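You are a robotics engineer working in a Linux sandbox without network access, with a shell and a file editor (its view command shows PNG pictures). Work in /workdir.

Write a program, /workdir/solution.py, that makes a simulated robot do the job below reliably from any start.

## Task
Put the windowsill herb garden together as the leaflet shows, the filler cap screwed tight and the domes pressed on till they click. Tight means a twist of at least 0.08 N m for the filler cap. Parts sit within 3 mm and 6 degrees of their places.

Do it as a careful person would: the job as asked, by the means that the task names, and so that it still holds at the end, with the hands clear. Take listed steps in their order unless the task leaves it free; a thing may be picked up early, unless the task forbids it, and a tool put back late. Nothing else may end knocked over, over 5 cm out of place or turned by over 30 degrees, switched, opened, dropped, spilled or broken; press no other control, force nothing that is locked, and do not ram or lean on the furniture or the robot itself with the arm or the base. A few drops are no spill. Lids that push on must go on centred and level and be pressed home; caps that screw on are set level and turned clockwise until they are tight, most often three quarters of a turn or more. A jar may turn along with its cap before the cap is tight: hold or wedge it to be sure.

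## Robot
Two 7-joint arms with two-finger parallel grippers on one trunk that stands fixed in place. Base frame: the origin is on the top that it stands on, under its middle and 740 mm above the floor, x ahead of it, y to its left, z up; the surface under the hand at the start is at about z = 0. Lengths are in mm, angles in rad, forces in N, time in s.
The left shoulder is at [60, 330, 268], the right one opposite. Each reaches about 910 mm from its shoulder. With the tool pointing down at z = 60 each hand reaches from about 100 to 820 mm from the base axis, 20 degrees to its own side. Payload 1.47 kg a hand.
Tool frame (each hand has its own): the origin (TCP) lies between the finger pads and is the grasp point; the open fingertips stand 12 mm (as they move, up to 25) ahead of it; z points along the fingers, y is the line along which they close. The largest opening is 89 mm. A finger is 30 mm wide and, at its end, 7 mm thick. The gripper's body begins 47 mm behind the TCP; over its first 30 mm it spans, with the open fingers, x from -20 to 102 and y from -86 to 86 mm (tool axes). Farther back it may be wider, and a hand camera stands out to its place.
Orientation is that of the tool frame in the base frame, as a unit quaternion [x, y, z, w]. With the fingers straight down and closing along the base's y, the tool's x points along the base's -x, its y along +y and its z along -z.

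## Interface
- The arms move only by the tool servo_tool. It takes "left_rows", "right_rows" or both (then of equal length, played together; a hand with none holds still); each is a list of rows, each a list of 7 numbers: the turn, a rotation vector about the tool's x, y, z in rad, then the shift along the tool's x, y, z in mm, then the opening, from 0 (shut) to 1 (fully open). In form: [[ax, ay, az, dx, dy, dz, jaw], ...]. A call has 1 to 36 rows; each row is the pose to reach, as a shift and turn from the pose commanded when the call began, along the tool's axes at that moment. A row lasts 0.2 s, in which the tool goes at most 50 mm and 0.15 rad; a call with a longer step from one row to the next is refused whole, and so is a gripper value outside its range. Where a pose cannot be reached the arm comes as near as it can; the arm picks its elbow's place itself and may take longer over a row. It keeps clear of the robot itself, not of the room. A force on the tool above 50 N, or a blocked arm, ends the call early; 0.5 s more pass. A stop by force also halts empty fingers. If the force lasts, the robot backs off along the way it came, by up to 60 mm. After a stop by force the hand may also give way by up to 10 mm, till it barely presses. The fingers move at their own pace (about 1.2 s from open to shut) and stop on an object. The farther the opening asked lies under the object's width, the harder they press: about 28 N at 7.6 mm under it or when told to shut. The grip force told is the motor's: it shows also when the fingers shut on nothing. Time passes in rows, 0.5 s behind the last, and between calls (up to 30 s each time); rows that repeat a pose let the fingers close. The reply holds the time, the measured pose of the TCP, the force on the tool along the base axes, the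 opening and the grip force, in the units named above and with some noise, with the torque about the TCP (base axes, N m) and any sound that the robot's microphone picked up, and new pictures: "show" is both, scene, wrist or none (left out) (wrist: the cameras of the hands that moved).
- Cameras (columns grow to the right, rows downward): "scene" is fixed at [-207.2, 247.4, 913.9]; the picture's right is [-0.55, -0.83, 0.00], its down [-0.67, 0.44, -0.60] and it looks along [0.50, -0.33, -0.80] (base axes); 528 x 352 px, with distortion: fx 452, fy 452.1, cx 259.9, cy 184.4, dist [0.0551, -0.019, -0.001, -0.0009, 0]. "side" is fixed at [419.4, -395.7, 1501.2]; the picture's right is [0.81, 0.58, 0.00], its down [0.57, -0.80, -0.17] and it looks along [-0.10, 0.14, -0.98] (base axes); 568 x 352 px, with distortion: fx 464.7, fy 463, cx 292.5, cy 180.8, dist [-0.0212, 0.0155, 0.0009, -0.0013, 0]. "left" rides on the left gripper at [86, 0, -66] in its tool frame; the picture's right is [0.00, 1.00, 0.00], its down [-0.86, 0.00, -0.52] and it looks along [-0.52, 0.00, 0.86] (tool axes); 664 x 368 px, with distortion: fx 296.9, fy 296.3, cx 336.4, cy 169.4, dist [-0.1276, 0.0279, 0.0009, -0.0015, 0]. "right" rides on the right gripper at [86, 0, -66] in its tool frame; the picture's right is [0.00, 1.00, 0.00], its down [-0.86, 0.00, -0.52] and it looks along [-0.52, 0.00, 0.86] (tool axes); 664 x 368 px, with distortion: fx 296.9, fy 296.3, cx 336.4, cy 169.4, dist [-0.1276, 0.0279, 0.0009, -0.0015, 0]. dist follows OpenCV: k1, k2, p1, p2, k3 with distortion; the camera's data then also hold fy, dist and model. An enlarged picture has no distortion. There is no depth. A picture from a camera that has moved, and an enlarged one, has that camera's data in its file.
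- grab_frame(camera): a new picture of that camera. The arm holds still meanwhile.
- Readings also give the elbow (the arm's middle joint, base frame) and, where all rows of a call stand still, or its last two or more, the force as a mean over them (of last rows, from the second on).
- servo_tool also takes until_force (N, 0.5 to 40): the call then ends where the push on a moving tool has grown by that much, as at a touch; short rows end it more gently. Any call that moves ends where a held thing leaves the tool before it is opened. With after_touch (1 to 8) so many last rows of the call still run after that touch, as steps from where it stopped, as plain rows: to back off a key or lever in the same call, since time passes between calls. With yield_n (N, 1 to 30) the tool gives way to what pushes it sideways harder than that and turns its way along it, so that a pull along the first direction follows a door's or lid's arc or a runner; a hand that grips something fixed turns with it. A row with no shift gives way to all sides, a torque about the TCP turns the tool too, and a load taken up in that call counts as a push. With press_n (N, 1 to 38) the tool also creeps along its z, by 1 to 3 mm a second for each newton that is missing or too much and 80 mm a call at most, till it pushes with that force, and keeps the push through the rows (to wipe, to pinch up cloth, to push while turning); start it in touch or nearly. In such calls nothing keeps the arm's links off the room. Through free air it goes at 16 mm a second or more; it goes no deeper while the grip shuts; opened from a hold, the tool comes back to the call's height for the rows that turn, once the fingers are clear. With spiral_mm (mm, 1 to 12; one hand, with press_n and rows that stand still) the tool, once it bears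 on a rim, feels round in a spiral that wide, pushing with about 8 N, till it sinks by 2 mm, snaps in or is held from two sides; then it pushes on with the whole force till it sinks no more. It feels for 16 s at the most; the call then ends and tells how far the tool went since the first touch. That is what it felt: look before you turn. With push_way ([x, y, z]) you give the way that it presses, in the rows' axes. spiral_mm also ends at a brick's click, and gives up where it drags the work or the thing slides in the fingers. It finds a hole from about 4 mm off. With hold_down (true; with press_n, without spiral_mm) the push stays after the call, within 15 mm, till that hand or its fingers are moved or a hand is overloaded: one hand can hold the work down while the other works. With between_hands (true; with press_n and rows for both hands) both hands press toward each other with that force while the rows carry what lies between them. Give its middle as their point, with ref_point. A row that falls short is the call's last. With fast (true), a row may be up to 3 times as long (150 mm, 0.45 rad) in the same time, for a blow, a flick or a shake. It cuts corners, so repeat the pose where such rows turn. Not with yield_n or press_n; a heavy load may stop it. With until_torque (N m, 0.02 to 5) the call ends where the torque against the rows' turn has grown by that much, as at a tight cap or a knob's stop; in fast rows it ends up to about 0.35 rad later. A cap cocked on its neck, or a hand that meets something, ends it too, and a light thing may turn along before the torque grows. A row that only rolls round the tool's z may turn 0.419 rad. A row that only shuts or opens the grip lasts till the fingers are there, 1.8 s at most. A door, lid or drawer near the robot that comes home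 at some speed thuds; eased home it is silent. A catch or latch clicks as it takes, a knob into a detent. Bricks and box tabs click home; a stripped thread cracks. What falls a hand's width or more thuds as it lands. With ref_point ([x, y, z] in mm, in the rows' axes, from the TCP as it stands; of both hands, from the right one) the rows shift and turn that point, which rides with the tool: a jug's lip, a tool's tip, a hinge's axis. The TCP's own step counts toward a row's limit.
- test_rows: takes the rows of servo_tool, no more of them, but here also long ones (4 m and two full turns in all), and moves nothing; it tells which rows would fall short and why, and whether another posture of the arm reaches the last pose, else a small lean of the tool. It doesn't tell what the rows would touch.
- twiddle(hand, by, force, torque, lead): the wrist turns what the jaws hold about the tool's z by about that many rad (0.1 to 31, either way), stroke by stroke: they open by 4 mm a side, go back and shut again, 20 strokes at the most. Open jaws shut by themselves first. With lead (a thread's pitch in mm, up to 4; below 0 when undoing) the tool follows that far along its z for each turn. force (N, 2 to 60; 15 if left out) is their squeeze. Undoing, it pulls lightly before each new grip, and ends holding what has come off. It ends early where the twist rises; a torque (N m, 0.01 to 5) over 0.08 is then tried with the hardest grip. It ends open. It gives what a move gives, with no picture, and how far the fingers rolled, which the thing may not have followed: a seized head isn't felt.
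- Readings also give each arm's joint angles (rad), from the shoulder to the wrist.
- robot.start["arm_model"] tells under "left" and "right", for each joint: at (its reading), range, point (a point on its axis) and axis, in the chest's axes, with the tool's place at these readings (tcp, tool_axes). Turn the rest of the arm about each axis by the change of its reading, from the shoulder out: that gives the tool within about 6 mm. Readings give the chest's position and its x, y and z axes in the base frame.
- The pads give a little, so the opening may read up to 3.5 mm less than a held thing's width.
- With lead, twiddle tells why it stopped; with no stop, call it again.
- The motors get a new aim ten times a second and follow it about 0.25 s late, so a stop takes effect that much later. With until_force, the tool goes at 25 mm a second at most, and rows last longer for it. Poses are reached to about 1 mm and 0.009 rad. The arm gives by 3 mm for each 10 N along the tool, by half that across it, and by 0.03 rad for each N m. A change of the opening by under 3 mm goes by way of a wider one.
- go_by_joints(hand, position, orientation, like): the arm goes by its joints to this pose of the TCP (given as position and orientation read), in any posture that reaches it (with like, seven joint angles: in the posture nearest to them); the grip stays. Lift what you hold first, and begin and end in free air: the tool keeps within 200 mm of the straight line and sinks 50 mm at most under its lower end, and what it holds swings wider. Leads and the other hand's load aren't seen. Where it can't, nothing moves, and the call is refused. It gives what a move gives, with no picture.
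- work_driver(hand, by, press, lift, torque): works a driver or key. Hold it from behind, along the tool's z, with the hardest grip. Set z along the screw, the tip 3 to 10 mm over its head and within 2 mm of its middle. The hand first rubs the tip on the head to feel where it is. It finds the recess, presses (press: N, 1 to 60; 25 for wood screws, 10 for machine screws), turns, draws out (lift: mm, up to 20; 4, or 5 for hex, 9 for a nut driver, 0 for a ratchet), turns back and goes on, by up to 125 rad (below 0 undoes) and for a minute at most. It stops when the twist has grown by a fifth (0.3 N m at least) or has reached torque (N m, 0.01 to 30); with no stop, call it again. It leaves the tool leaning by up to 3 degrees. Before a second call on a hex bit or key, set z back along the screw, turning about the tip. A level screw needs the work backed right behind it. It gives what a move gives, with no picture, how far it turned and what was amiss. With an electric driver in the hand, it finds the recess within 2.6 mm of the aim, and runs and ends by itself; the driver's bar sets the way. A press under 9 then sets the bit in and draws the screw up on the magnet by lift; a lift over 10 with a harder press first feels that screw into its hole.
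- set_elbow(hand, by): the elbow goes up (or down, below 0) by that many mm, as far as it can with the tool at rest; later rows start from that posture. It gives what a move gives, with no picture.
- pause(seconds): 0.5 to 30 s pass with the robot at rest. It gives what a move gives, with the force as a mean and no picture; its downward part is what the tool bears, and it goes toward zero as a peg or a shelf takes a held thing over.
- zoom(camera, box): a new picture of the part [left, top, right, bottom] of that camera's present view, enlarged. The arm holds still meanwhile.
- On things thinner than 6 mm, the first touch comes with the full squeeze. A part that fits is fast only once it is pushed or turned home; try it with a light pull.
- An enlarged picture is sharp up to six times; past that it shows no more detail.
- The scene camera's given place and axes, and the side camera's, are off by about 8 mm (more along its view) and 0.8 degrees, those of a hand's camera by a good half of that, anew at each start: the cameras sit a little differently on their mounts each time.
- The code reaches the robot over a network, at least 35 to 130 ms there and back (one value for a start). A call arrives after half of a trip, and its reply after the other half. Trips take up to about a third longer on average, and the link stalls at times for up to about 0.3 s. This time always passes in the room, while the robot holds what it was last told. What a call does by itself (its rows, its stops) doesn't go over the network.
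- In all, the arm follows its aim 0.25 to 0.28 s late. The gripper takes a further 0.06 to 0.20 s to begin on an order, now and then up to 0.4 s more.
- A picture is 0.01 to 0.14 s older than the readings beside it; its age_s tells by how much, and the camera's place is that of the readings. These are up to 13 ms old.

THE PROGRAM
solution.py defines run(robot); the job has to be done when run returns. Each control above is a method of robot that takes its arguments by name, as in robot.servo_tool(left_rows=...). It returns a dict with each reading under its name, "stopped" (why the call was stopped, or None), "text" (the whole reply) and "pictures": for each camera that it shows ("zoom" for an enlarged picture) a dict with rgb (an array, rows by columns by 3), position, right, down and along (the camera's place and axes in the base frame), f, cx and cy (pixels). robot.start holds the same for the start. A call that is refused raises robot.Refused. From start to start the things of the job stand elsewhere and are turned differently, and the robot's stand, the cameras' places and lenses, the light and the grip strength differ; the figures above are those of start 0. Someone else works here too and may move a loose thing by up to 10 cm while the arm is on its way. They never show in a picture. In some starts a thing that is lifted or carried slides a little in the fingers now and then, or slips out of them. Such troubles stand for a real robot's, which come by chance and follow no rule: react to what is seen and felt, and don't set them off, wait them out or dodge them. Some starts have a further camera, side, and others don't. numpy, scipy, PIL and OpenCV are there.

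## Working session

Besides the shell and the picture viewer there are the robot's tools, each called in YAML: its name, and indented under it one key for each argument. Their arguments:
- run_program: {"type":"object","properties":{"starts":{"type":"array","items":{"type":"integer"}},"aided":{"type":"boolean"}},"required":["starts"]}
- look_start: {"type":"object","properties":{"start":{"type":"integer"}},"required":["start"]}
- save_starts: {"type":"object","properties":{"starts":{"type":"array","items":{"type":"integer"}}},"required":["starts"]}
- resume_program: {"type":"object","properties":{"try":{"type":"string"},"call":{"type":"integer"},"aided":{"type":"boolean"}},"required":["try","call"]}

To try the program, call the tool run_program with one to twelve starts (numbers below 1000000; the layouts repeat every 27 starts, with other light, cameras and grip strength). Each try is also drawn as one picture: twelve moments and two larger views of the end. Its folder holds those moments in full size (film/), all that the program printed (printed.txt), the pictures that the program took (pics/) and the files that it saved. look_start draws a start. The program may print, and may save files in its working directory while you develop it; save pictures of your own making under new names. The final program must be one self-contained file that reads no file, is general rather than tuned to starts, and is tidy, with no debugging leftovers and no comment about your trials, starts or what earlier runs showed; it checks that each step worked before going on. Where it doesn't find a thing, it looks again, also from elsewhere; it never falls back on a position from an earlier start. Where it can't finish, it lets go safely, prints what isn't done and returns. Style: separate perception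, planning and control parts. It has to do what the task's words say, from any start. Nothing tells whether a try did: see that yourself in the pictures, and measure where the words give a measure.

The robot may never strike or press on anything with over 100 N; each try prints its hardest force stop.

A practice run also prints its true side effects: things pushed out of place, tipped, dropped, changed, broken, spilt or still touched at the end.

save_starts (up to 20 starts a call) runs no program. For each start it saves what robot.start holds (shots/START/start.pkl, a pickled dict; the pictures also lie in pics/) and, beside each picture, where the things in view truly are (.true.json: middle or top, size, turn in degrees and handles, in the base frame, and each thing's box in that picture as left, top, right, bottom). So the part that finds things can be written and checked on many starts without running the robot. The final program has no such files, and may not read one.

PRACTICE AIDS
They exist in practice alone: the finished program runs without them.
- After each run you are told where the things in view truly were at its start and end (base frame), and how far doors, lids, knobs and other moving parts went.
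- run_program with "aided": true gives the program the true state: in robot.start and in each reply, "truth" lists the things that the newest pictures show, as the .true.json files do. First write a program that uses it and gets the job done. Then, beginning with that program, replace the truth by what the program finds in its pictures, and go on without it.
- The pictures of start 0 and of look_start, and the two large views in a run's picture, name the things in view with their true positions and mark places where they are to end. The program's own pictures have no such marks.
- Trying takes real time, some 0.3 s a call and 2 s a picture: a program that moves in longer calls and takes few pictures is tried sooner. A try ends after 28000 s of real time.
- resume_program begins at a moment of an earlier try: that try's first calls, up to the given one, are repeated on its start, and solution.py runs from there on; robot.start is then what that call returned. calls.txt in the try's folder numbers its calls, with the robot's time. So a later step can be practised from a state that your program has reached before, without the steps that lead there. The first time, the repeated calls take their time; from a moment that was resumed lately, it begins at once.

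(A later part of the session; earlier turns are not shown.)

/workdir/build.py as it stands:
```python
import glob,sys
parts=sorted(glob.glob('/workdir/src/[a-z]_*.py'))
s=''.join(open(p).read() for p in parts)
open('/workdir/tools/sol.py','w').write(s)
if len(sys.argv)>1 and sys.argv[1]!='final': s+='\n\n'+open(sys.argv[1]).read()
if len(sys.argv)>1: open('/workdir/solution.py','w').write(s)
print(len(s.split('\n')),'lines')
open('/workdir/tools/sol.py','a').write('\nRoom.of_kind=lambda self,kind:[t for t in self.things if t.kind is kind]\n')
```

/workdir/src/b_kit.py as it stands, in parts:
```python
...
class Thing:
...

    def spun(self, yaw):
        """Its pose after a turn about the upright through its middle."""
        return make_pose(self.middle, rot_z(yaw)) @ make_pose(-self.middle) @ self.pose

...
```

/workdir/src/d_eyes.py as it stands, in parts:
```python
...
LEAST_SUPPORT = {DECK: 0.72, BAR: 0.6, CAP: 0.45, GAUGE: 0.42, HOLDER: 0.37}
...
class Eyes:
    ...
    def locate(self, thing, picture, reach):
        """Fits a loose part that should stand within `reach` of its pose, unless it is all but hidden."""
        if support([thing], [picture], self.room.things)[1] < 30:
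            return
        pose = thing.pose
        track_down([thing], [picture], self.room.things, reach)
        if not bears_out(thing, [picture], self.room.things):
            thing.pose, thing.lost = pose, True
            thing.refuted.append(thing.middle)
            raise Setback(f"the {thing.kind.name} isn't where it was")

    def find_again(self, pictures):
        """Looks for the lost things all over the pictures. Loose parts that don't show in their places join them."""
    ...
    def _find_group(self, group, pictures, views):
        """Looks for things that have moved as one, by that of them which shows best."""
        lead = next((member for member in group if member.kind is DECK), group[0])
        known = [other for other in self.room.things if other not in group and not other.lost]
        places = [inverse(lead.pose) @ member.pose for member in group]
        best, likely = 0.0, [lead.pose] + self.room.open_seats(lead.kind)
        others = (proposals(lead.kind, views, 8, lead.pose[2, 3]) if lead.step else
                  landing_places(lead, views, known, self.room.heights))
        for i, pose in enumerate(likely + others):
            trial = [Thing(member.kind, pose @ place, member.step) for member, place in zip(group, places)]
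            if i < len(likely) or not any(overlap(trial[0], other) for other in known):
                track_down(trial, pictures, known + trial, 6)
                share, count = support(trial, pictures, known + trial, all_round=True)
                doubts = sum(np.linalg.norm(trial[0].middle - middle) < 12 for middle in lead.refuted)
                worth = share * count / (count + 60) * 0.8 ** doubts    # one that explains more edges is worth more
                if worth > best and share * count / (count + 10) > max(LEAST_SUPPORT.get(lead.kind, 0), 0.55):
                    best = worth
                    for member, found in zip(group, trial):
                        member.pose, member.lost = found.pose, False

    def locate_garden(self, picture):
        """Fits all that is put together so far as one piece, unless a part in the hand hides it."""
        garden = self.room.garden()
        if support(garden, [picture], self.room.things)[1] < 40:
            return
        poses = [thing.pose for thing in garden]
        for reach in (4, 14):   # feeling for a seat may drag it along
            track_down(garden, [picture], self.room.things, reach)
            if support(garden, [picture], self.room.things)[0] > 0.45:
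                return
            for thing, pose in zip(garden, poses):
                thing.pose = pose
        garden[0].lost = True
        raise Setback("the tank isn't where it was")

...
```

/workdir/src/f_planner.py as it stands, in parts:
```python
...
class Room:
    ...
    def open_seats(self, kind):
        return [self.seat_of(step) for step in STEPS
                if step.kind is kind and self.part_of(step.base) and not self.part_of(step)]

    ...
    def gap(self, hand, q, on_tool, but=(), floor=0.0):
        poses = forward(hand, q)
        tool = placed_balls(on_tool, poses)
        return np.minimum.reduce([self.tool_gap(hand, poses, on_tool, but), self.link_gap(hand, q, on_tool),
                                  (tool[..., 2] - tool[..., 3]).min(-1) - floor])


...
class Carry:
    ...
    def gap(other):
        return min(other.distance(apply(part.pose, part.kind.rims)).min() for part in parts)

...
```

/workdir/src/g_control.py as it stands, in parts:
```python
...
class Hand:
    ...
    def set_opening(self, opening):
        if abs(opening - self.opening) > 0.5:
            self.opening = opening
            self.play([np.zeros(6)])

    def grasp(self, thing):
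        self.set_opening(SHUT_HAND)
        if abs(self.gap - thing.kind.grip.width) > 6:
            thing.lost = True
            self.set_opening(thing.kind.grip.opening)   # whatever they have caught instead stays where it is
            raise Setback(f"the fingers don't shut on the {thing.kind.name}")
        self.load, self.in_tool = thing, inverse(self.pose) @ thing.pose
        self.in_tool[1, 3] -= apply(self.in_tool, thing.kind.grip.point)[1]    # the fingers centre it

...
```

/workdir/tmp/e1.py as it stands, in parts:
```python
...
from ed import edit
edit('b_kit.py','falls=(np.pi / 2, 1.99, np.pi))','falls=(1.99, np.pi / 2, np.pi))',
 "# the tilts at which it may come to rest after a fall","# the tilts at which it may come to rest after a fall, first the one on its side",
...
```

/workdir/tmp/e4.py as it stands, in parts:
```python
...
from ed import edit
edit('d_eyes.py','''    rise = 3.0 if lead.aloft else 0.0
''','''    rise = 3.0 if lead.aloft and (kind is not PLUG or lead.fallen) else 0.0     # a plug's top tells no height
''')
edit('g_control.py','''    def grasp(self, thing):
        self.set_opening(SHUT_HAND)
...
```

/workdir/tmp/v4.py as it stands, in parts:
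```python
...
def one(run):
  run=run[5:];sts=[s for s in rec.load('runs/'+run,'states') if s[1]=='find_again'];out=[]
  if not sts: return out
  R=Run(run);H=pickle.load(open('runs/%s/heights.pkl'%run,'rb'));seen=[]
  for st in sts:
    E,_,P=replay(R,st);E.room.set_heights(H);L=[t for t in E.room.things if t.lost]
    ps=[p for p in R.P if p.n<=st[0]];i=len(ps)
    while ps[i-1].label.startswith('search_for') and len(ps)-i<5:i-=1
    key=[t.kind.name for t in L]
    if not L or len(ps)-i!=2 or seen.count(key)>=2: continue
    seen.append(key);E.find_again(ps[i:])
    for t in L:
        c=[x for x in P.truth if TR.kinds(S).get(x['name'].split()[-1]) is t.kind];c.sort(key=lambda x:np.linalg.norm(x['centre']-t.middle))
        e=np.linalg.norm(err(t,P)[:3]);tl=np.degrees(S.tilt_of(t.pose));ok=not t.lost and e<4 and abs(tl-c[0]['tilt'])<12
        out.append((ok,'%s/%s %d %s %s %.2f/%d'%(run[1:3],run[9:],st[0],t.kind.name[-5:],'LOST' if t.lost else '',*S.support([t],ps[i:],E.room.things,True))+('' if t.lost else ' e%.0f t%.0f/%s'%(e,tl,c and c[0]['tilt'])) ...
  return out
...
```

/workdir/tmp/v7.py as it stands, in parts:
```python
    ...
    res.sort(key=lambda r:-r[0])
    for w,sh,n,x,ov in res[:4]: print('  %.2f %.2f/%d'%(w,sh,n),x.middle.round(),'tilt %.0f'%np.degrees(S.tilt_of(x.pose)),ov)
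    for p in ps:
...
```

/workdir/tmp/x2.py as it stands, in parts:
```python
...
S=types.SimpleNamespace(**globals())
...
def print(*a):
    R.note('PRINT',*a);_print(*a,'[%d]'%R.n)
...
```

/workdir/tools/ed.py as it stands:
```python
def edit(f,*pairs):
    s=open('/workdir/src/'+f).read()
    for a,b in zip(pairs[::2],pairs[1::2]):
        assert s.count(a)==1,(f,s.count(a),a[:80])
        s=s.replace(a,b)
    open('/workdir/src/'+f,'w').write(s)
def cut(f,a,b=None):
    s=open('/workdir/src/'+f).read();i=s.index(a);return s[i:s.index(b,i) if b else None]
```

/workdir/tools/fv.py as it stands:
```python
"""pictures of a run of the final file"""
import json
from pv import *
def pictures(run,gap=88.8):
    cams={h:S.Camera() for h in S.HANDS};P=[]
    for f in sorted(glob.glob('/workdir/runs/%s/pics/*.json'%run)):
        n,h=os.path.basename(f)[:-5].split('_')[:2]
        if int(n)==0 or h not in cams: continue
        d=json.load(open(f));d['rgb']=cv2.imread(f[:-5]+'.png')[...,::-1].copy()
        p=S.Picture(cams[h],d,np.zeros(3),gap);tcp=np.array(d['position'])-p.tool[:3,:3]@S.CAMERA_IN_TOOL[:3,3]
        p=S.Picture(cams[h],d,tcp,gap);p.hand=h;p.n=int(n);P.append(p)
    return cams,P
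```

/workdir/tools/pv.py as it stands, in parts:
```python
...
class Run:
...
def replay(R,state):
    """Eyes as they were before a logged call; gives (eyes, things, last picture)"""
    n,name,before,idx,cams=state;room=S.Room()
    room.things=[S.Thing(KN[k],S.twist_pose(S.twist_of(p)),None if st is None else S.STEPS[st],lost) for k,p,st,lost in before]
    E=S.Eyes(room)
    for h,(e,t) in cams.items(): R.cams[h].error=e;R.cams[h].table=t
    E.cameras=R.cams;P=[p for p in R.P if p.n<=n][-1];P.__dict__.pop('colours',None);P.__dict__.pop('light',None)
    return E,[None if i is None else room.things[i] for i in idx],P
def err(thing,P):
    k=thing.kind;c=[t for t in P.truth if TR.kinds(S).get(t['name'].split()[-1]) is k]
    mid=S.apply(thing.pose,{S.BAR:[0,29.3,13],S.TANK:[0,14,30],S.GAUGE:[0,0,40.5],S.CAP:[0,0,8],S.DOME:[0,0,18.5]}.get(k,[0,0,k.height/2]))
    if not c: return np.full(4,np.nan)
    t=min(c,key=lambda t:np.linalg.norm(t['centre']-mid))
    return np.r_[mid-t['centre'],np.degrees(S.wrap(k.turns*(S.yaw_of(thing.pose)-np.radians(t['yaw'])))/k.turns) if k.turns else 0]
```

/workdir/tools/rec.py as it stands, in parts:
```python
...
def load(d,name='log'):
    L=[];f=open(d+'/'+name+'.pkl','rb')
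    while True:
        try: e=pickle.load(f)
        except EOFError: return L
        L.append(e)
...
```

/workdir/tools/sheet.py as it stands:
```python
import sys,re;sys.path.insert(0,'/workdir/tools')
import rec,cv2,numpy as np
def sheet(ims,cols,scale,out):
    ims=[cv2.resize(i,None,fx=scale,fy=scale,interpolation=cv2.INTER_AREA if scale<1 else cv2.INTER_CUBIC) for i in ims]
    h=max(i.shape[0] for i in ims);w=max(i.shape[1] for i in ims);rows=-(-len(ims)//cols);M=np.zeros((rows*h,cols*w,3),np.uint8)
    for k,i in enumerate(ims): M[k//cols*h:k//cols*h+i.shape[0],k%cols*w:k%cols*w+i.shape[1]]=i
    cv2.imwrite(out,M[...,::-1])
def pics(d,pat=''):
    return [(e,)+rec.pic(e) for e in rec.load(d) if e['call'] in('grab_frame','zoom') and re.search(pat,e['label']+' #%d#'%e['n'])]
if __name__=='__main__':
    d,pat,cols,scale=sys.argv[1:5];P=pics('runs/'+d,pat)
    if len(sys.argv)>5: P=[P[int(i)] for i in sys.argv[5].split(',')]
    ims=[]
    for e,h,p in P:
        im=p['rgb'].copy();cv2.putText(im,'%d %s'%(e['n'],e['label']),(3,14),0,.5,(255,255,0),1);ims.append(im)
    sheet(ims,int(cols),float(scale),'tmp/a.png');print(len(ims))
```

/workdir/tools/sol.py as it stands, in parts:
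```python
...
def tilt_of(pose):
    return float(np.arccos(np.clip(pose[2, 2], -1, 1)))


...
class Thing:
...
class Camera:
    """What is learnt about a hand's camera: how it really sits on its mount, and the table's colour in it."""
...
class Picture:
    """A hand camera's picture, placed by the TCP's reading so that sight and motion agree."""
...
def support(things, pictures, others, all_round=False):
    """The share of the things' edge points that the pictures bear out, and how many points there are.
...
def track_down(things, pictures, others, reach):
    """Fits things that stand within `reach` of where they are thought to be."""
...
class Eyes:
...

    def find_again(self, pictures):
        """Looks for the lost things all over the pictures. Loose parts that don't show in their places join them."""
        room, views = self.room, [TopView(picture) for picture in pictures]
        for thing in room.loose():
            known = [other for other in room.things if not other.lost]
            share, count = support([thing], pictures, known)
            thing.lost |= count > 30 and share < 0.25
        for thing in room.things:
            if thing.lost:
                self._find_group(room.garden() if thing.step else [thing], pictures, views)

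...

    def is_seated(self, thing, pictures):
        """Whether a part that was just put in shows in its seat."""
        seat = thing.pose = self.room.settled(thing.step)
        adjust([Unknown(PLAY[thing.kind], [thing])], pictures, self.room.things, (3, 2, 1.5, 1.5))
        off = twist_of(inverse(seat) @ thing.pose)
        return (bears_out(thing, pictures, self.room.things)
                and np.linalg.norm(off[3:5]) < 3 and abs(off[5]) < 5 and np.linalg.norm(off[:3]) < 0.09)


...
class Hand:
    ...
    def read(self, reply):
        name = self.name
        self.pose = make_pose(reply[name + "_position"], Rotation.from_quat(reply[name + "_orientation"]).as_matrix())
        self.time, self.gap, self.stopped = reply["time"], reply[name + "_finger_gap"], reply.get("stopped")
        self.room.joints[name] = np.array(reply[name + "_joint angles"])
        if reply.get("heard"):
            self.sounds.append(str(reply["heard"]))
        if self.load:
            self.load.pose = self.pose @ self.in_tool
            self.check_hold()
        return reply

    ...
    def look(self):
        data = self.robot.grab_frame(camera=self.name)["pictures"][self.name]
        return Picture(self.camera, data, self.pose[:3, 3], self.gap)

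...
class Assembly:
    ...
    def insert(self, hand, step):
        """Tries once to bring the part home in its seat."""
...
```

resume_program:
  try: "020_start38"
  call: 465
  aided: true

```text
start 38: the program ran to its end; ended at 937 s after 173 calls; force stops 0; side effects: hg dome1 is still touched; picture: runs/026_start38/film.png
truly, at the start (base frame, mm): garden tank middle [304.0, -180.0, 30.0], turned -90.0 degrees; garden deck middle [443.0, -142.0, 10.0], turned -85.0 degrees; plant basket middle [178.0, -195.0, 25.0], turned -6.0 degrees; seedling plug middle [48.0, 136.0, 33.0], turned -83.0 degrees; plant basket middle [246.0, 64.0, 25.0], turned -151.0 degrees; seedling plug middle [63.0, -106.0, 33.0], turned -12.0 degrees; plant basket middle [178.0, 278.0, 25.0], turned 18.0 degrees; seedling plug middle [130.0, -62.0, 33.0], turned 112.0 degrees; water gauge middle [396.0, -405.0, 46.0], turned -105.0 degrees; lamp post middle [464.0, -423.0, 90.0], turned -105.0 degrees; lamp bar middle [207.0, -516.0, 13.0], turned 11.0 degrees; filler cap middle [173.0, -280.0, 8.0], turned 56.0 degrees; dome middle [338.0, 290.0, 18.0], turned 137.0 degrees; dome middle [427.0, 51.0, 18.0], turned -88.0 degrees; dome middle [435.0, 131.0, 18.0], turned 93.0 degrees; garden leaflet middle [619.0, -134.0, 133.0], turned -91.0 degrees
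truly, at the end (base frame, mm): garden tank middle [304.0, -181.0, 30.0], turned -90.0 degrees; garden deck middle [290.0, -181.0, 62.0], turned -90.0 degrees; plant basket middle [101.0, -134.0, 25.0], turned 169.0 degrees; seedling plug middle [292.0, -73.0, 62.0], turned -118.0 degrees; plant basket middle [291.0, -196.0, 51.0], turned -149.0 degrees; seedling plug middle [21.0, -86.0, 16.0], turned 48.0 degrees; plant basket middle [291.0, -73.0, 51.0], turned -26.0 degrees; seedling plug middle [291.0, -196.0, 62.0], turned 156.0 degrees; water gauge middle [507.0, -238.0, 9.0], turned -9.0 degrees; lamp post middle [463.0, -423.0, 90.0], turned -105.0 degrees; lamp bar middle [207.0, -516.0, 13.0], turned 11.0 degrees; filler cap middle [290.0, -296.0, 68.0], turned 161.0 degrees; dome middle [338.0, 290.0, 18.0], turned 137.0 degrees; dome middle [290.0, -134.0, 100.0], turned -126.0 degrees; dome middle [291.0, -196.0, 88.0], turned 84.0 degrees; garden leaflet middle [619.0, -134.0, 133.0], turned -91.0 degrees
DROP plug h103 [([0.0, 0.0, 0.0], 0)] [27]
Setback: dropped. [27]
Setback: no plug can be brought to its seat. [35]
Setback: no plug can be brought to its seat. [35]
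Setback: no plug can be brought to its seat. [35]
Setback: no plug can be brought to its seat. [35]
FAILED the plug couldn't be put in [35]
DROP dome h25 [([-1.0, 0.0, 1.0], 0)] [62]
Setback: dropped. [62]
Setback: the dome doesn't go in. [131]
CRASH ('time',0)>2600 or time.time()-s.t0>480: s.note('WATCHDOG');raise Watchdog()
                                                                                             ^^^^^^^^^^^^^^^^
rec.Watchdog
 [173]
```

```bash
cd /workdir; grep -E "again|seated|PRINT DROP|press_n" runs/026_start38/trace.txt | cut -c1-215 | head -12; cat > tmp/w4.py <<'E'
import sys;sys.path.insert(0,'tools')
from fv import *
run='026_start38';L=rec.load('runs/'+run);cams={h:S.Camera() for h in S.HANDS}
R=Run.__new__(Run);R.cams=cams;R.P=[];gap={};tcp={}
for e in L:
    r=e['reply']
    for h in S.HANDS:
        if h+'_finger_gap' in r: gap[h]=r[h+'_finger_gap'];tcp[h]=r[h+'_position']
    if e['call']=='grab_frame' and e['n']<40:
        h,p=rec.pic(e);P=S.Picture(cams[h],p,tcp[h],gap[h]);P.n=e['n'];R.P.append(P)
st=[s for s in rec.load('runs/'+run,'states') if s[1]=='find_again'][0]
E,_,P=replay(R,st);room=E.room;t=[t for t in room.things if t.lost][0];ps=[p for p in R.P if p.n<=st[0]][-2:]
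known=[o for o in room.things if not o.lost]
x=S.Thing(S.PLUG,room.open_seats(S.PLUG)[0]);S.track_down([x],ps,known+[x],6);print(x.middle,S.support([x],ps,known+[x],all_round=True))
E
python3 build.py final; python3 tmp/w4.py
```

```text
PRINT DROP plug h103 [([0.0, 0.0, 0.0], 0)]
   > again lost=False plug 0.94/80 err [-0.3 -1.6 -0.3] tilt 86.1/86 BIG
PRINT DROP dome h25 [([-1.0, 0.0, 1.0], 0)]
   > again lost=False dome 1.00/192 err [ 0.4  0.1 -1. ] tilt 0.0/0
82 servo l 836.9 [290.9, -197.4, 101.0] F [-0.6, 1.7, 8.5] T [0.08, 0.02, -0.01] gap 50.0 rows8 [0.0, 0.0, 0.0, 0.0, 0.0, 0.0, 0.0] {'press_n': 10, 'push_way': [-0.005651653193463741, 0.0028308209880304426, 0.999980
   > seated [0.2 0.1 0.1] dome 0.99/96 err [-0.2 -0.4  1. ] tilt 0.0/0
109 servo l 867.3 [291.5, -134.8, 90.1] F [-1.2, 2.5, 11.0] T [0.08, 0.12, 0.0] gap 49.1 rows8 [0.0, 0.0, 0.0, 0.0, 0.0, 0.0, 0.0] {'press_n': 10, 'push_way': [0.0014124223142719676, -0.0014164235106296785, 0.999997
120 servo l 880.4 [290.9, -134.9, 90.3] F [-1.7, 2.6, 9.0] T [0.11, -0.01, 0.0] gap 49.4 rows8 [0.0, 0.0, 0.0, 0.0, 0.0, 0.0, 0.0] {'press_n': 10, 'push_way': [-0.004253203656634829, -0.00706599967790885, 0.99996599
129 servo l 891.6 [290.3, -133.0, 90.0] F [-1.3, 2.6, 9.2] T [0.11, 0.13, 0.0] gap 49.4 rows8 [0.0, 0.0, 0.0, 0.0, 0.0, 0.0, 0.0] {'press_n': 10, 'push_way': [-0.004241251169094883, 0.0014204190236119655, 0.99998999
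167 servo l 931.2 [290.8, -134.3, 90.5] F [-1.3, 2.3, 9.8] T [0.21, 0.11, 0.04] gap 48.5 rows8 [0.0, 0.0, 0.0, 0.0, 0.0, 0.0, 0.0] {'press_n': 10, 'push_way': [-1.600457730911069e-05, -0.00565761807877053, 0.9999839
2156 lines
[291.13 -73.3   61.87] (np.float64(0.9999999999999997), 60)
```

```bash
cd /workdir; cat > tmp/w5.py <<'E'
import sys;sys.path.insert(0,'tools')
from pv import *
import collections
out=collections.defaultdict(list)
for run in ['020_start36','020_start37','020_start39','020_start40','020_start43','020_start44']:
    R=Run(run)
    for st in [s for s in rec.load('runs/'+run,'states') if s[1]=='is_seated']:
        E,_,P=replay(R,st);room=E.room
        for k in (S.CAP,S.GAUGE,S.BASKET,S.PLUG,S.DOME,S.POST,S.BAR):
            for seat in room.open_seats(k):
                x=S.Thing(k,seat);S.track_down([x],[P],room.things+[x],6);sh,n=S.support([x],[P],room.things+[x],all_round=True)
                if n>15: out[k.name].append(sh)
for k,v in out.items(): print(k,len(v),np.percentile(v,[50,90,100]))
E
timeout 150 python3 tmp/w5.py
```

```text
filler cap 6 [0.11 0.12 0.13]
water gauge 12 [0. 0. 0.]
basket 61 [0.2  0.4  0.49]
lamp post 53 [0.15 0.35 0.43]
plug 48 [0.24 0.46 0.56]
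dome 95 [0.34 0.47 0.64]
lamp bar 6 [0.14 0.17 0.17]
```

```bash
cd /workdir; grep -h "again" runs/024_start*/trace.txt | cut -c1-90; cat > tmp/e5.py <<'E'
import sys;sys.path.insert(0,'tools')
from ed import edit
edit('d_eyes.py','''        best, likely = 0.0, [lead.pose] + self.room.open_seats(lead.kind)
''','''        best, seats = 0.0, self.room.open_seats(lead.kind)
''','''        for i, pose in enumerate(likely + others):
''','''        for i, pose in enumerate(seats + [lead.pose] + others):
''','''            if i < len(likely) or not any''','''            if i <= len(seats) or not any''',
'''                worth = share * count / (count + 60) * 0.8 ** doubts    # one that explains more edges is worth more
                if worth > best and share * count / (count + 10) > max(LEAST_SUPPORT.get(lead.kind, 0), 0.55):
''','''                # A pose that explains more edges is worth more. A seat hides much, and has edges of its own.
                weight, least = (1, 0.66) if i < len(seats) else (count / (count + 60), 0.55)
                worth = share * weight * 0.8 ** doubts
                if worth > best and share * count / (count + 10) > max(LEAST_SUPPORT.get(lead.kind, 0), least):
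''')
edit('g_control.py','''            thing.lost = True
            self.set_opening(thing.kind.grip.opening)''','''            thing.miss()
            self.set_opening(thing.kind.grip.opening)''')
edit('d_eyes.py','''            thing.pose, thing.lost = pose, True
            thing.refuted.append(thing.middle)
''','''            thing.pose = pose
            thing.miss()
''')
edit('b_kit.py','''    def spun(self, yaw):''','''    def miss(self):
        """Notes that it was sought at its pose in vain."""
        self.lost = True
        self.refuted.append(self.middle)

    def spun(self, yaw):''')
E
python3 tmp/e5.py; python3 build.py final; awk 'length>120{print FILENAME": "FNR": "length}' src/*.py; cat > tmp/w6.py <<'E'
import sys;sys.path.insert(0,'tools')
from pv import *
for run in sys.argv[1:]:
    R=Run(run);H=pickle.load(open('runs/%s/heights.pkl'%run,'rb'))
    for st in [s for s in rec.load('runs/'+run,'states') if s[1]=='find_again'][:4]:
        E,_,P=replay(R,st);E.room.heights=H;t=[t for t in E.room.things if t.lost][0];ps=[p for p in R.P if p.n<=st[0]][-2:]
        E.find_again(ps);print(run,t.kind.name,t.lost,err(t,ps[-1]),'tilt %.0f'%np.degrees(S.tilt_of(t.pose)))
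E
(timeout 120 python3 tmp/w6.py 024_start24 020_start42 > tmp/o1.txt & timeout 120 python3 tmp/w6.py 024_start54 020_start45 > tmp/o2.txt; wait); cat tmp/o1.txt tmp/o2.txt
```

```text
   > again lost=False deck 0.99/544 err [ 1.3 -0.8 -0.5] tilt 3.1/5 yaw -0.6 BIG
   > again lost=False filler cap 0.82/98 err [0.3 0.  0.3] tilt 0.0/0
   > again lost=False water gauge 0.71/72 err [ 0.3 -0.7 -1.3] tilt 0.0/0
   > again lost=False basket 0.96/137 err [ 1.  -0.  31.1] tilt 180.0/0 BIG
   > again lost=False basket 0.92/180 err [ 0.9 -0.6  0.7] tilt 75.7/76
   > again lost=False deck 0.98/542 err [-0.1  0.1 -0.5] tilt 1.8/2 yaw -0.4
   > again lost=False filler cap 0.94/98 err [ 0.8 -0.7 -1.5] tilt 0.0/0
   > again lost=False water gauge 0.71/72 err [ 0.7 -0.4 -0.4] tilt 0.0/0
   > again lost=False basket 0.99/135 err [-0.1 -0.3 30.5] tilt 180.0/0 BIG
   > again lost=False basket 0.93/181 err [-0.3 -0.8  0.7] tilt 76.3/76
2163 lines
024_start24 deck False [ 1.34 -0.8  -0.49 -0.57] tilt 3
024_start24 filler cap False [0.35 0.05 0.34 0.  ] tilt 0
024_start24 water gauge False [ 0.34 -0.68 -1.27  0.  ] tilt 0
024_start24 basket False [ 1.05 -0.02  1.53  0.  ] tilt 0
020_start42 dome False [-0.56  0.67  0.5   0.  ] tilt 180
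020_start42 dome False [-0.99  0.47  0.5   0.  ] tilt 180
020_start42 dome False [-1.05  0.38  0.5   0.  ] tilt 180
020_start42 dome False [-0.14  1.12  0.5   0.  ] tilt 180
024_start54 deck False [-0.15  0.06 -0.49 -0.44] tilt 2
024_start54 filler cap False [ 0.83 -0.66 -1.52  0.  ] tilt 0
024_start54 water gauge False [ 0.72 -0.39 -0.4   0.  ] tilt 0
024_start54 basket False [-0.03 -0.23  0.67  0.  ] tilt 0
020_start45 deck False [-0.1  -0.77  0.21 -0.58] tilt 2
020_start45 lamp bar False [ 0.45  0.08 -0.   -0.22] tilt 0
020_start45 deck False [-0.18 -0.62 -0.   -0.54] tilt 1
020_start45 deck False [-0.14 -0.72 -0.2  -0.53] tilt 1
```

```bash
cd /workdir; cat > tmp/e6.py <<'E'
import sys;sys.path.insert(0,'tools')
from ed import edit
edit('d_eyes.py','''                weight, least = (1, 0.66) if i < len(seats) else (count / (count + 60), 0.55)
                worth = share * weight * 0.8 ** doubts
                if worth > best and share * count / (count + 10) > max(LEAST_SUPPORT.get(lead.kind, 0), least):
''','''                weight, margin = (1, 0.11) if i < len(seats) else (count / (count + 60), 0)
                worth, least = share * weight * 0.8 ** doubts, max(LEAST_SUPPORT.get(lead.kind, 0.55) + margin, 0.55)
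                if worth > best and share * count / (count + 10) > least:
''')
E
python3 tmp/e6.py; python3 build.py final; awk 'length>120{print FILENAME": "FNR": "length}' solution.py; python3 -c "import solution"; grep -n -i -E "start [0-9]|trial|run 0|debug|truth|pickle|open\(" solution.py | head; sed -n '/^    def advance/,/^    def withdraw/p' solution.py
```

```text
2163 lines
930:            trial = [Thing(member.kind, pose @ place, member.step) for member, place in zip(group, places)]
931:            if i <= len(seats) or not any(overlap(trial[0], other) for other in known):
932:                track_down(trial, pictures, known + trial, 6)
933:                share, count = support(trial, pictures, known + trial, all_round=True)
934:                doubts = sum(np.linalg.norm(trial[0].middle - middle) < 12 for middle in lead.refuted)
940:                    for member, found in zip(group, trial):
    def advance(self, step):
        """Carries a part for this step to its seat, or else to a spot on the way there; gives the hand it used."""
        carry = self.plan(step)
        hand = self.hands[carry.pick.hand]
        self.pick(hand, carry)
        if carry.in_place:
            if step.kind is not CAP:
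                hand.press(10, 8)
            self.finish(hand, step)
            return hand
        hand.rise()
        self.measure_hold(hand)
        if not self.bring(hand, carry.goal):
            raise Setback(f"the {hand.name} arm finds no way with the {carry.thing.kind.name}")
        if carry.final:
            self.put_in(hand, step)
        else:
            self.set_down(hand, carry.goal)
        return hand

    def do(self, step):
        for _ in range(ATTEMPTS):
            try:
                self.recover()
                hands = [] if self.room.part_of(step) else [self.advance(step)]
                if self.room.part_of(step):
                    return self.confirm(step, [hand.look() for hand in hands])
            except Setback as setback:
                print(f"Setback: {setback}.")
                if max(hand.time for hand in self.hands.values()) > PATIENCE:
                    break
        raise Setback(f"the {step.kind.name} couldn't be put in")

    def withdraw(self):
```

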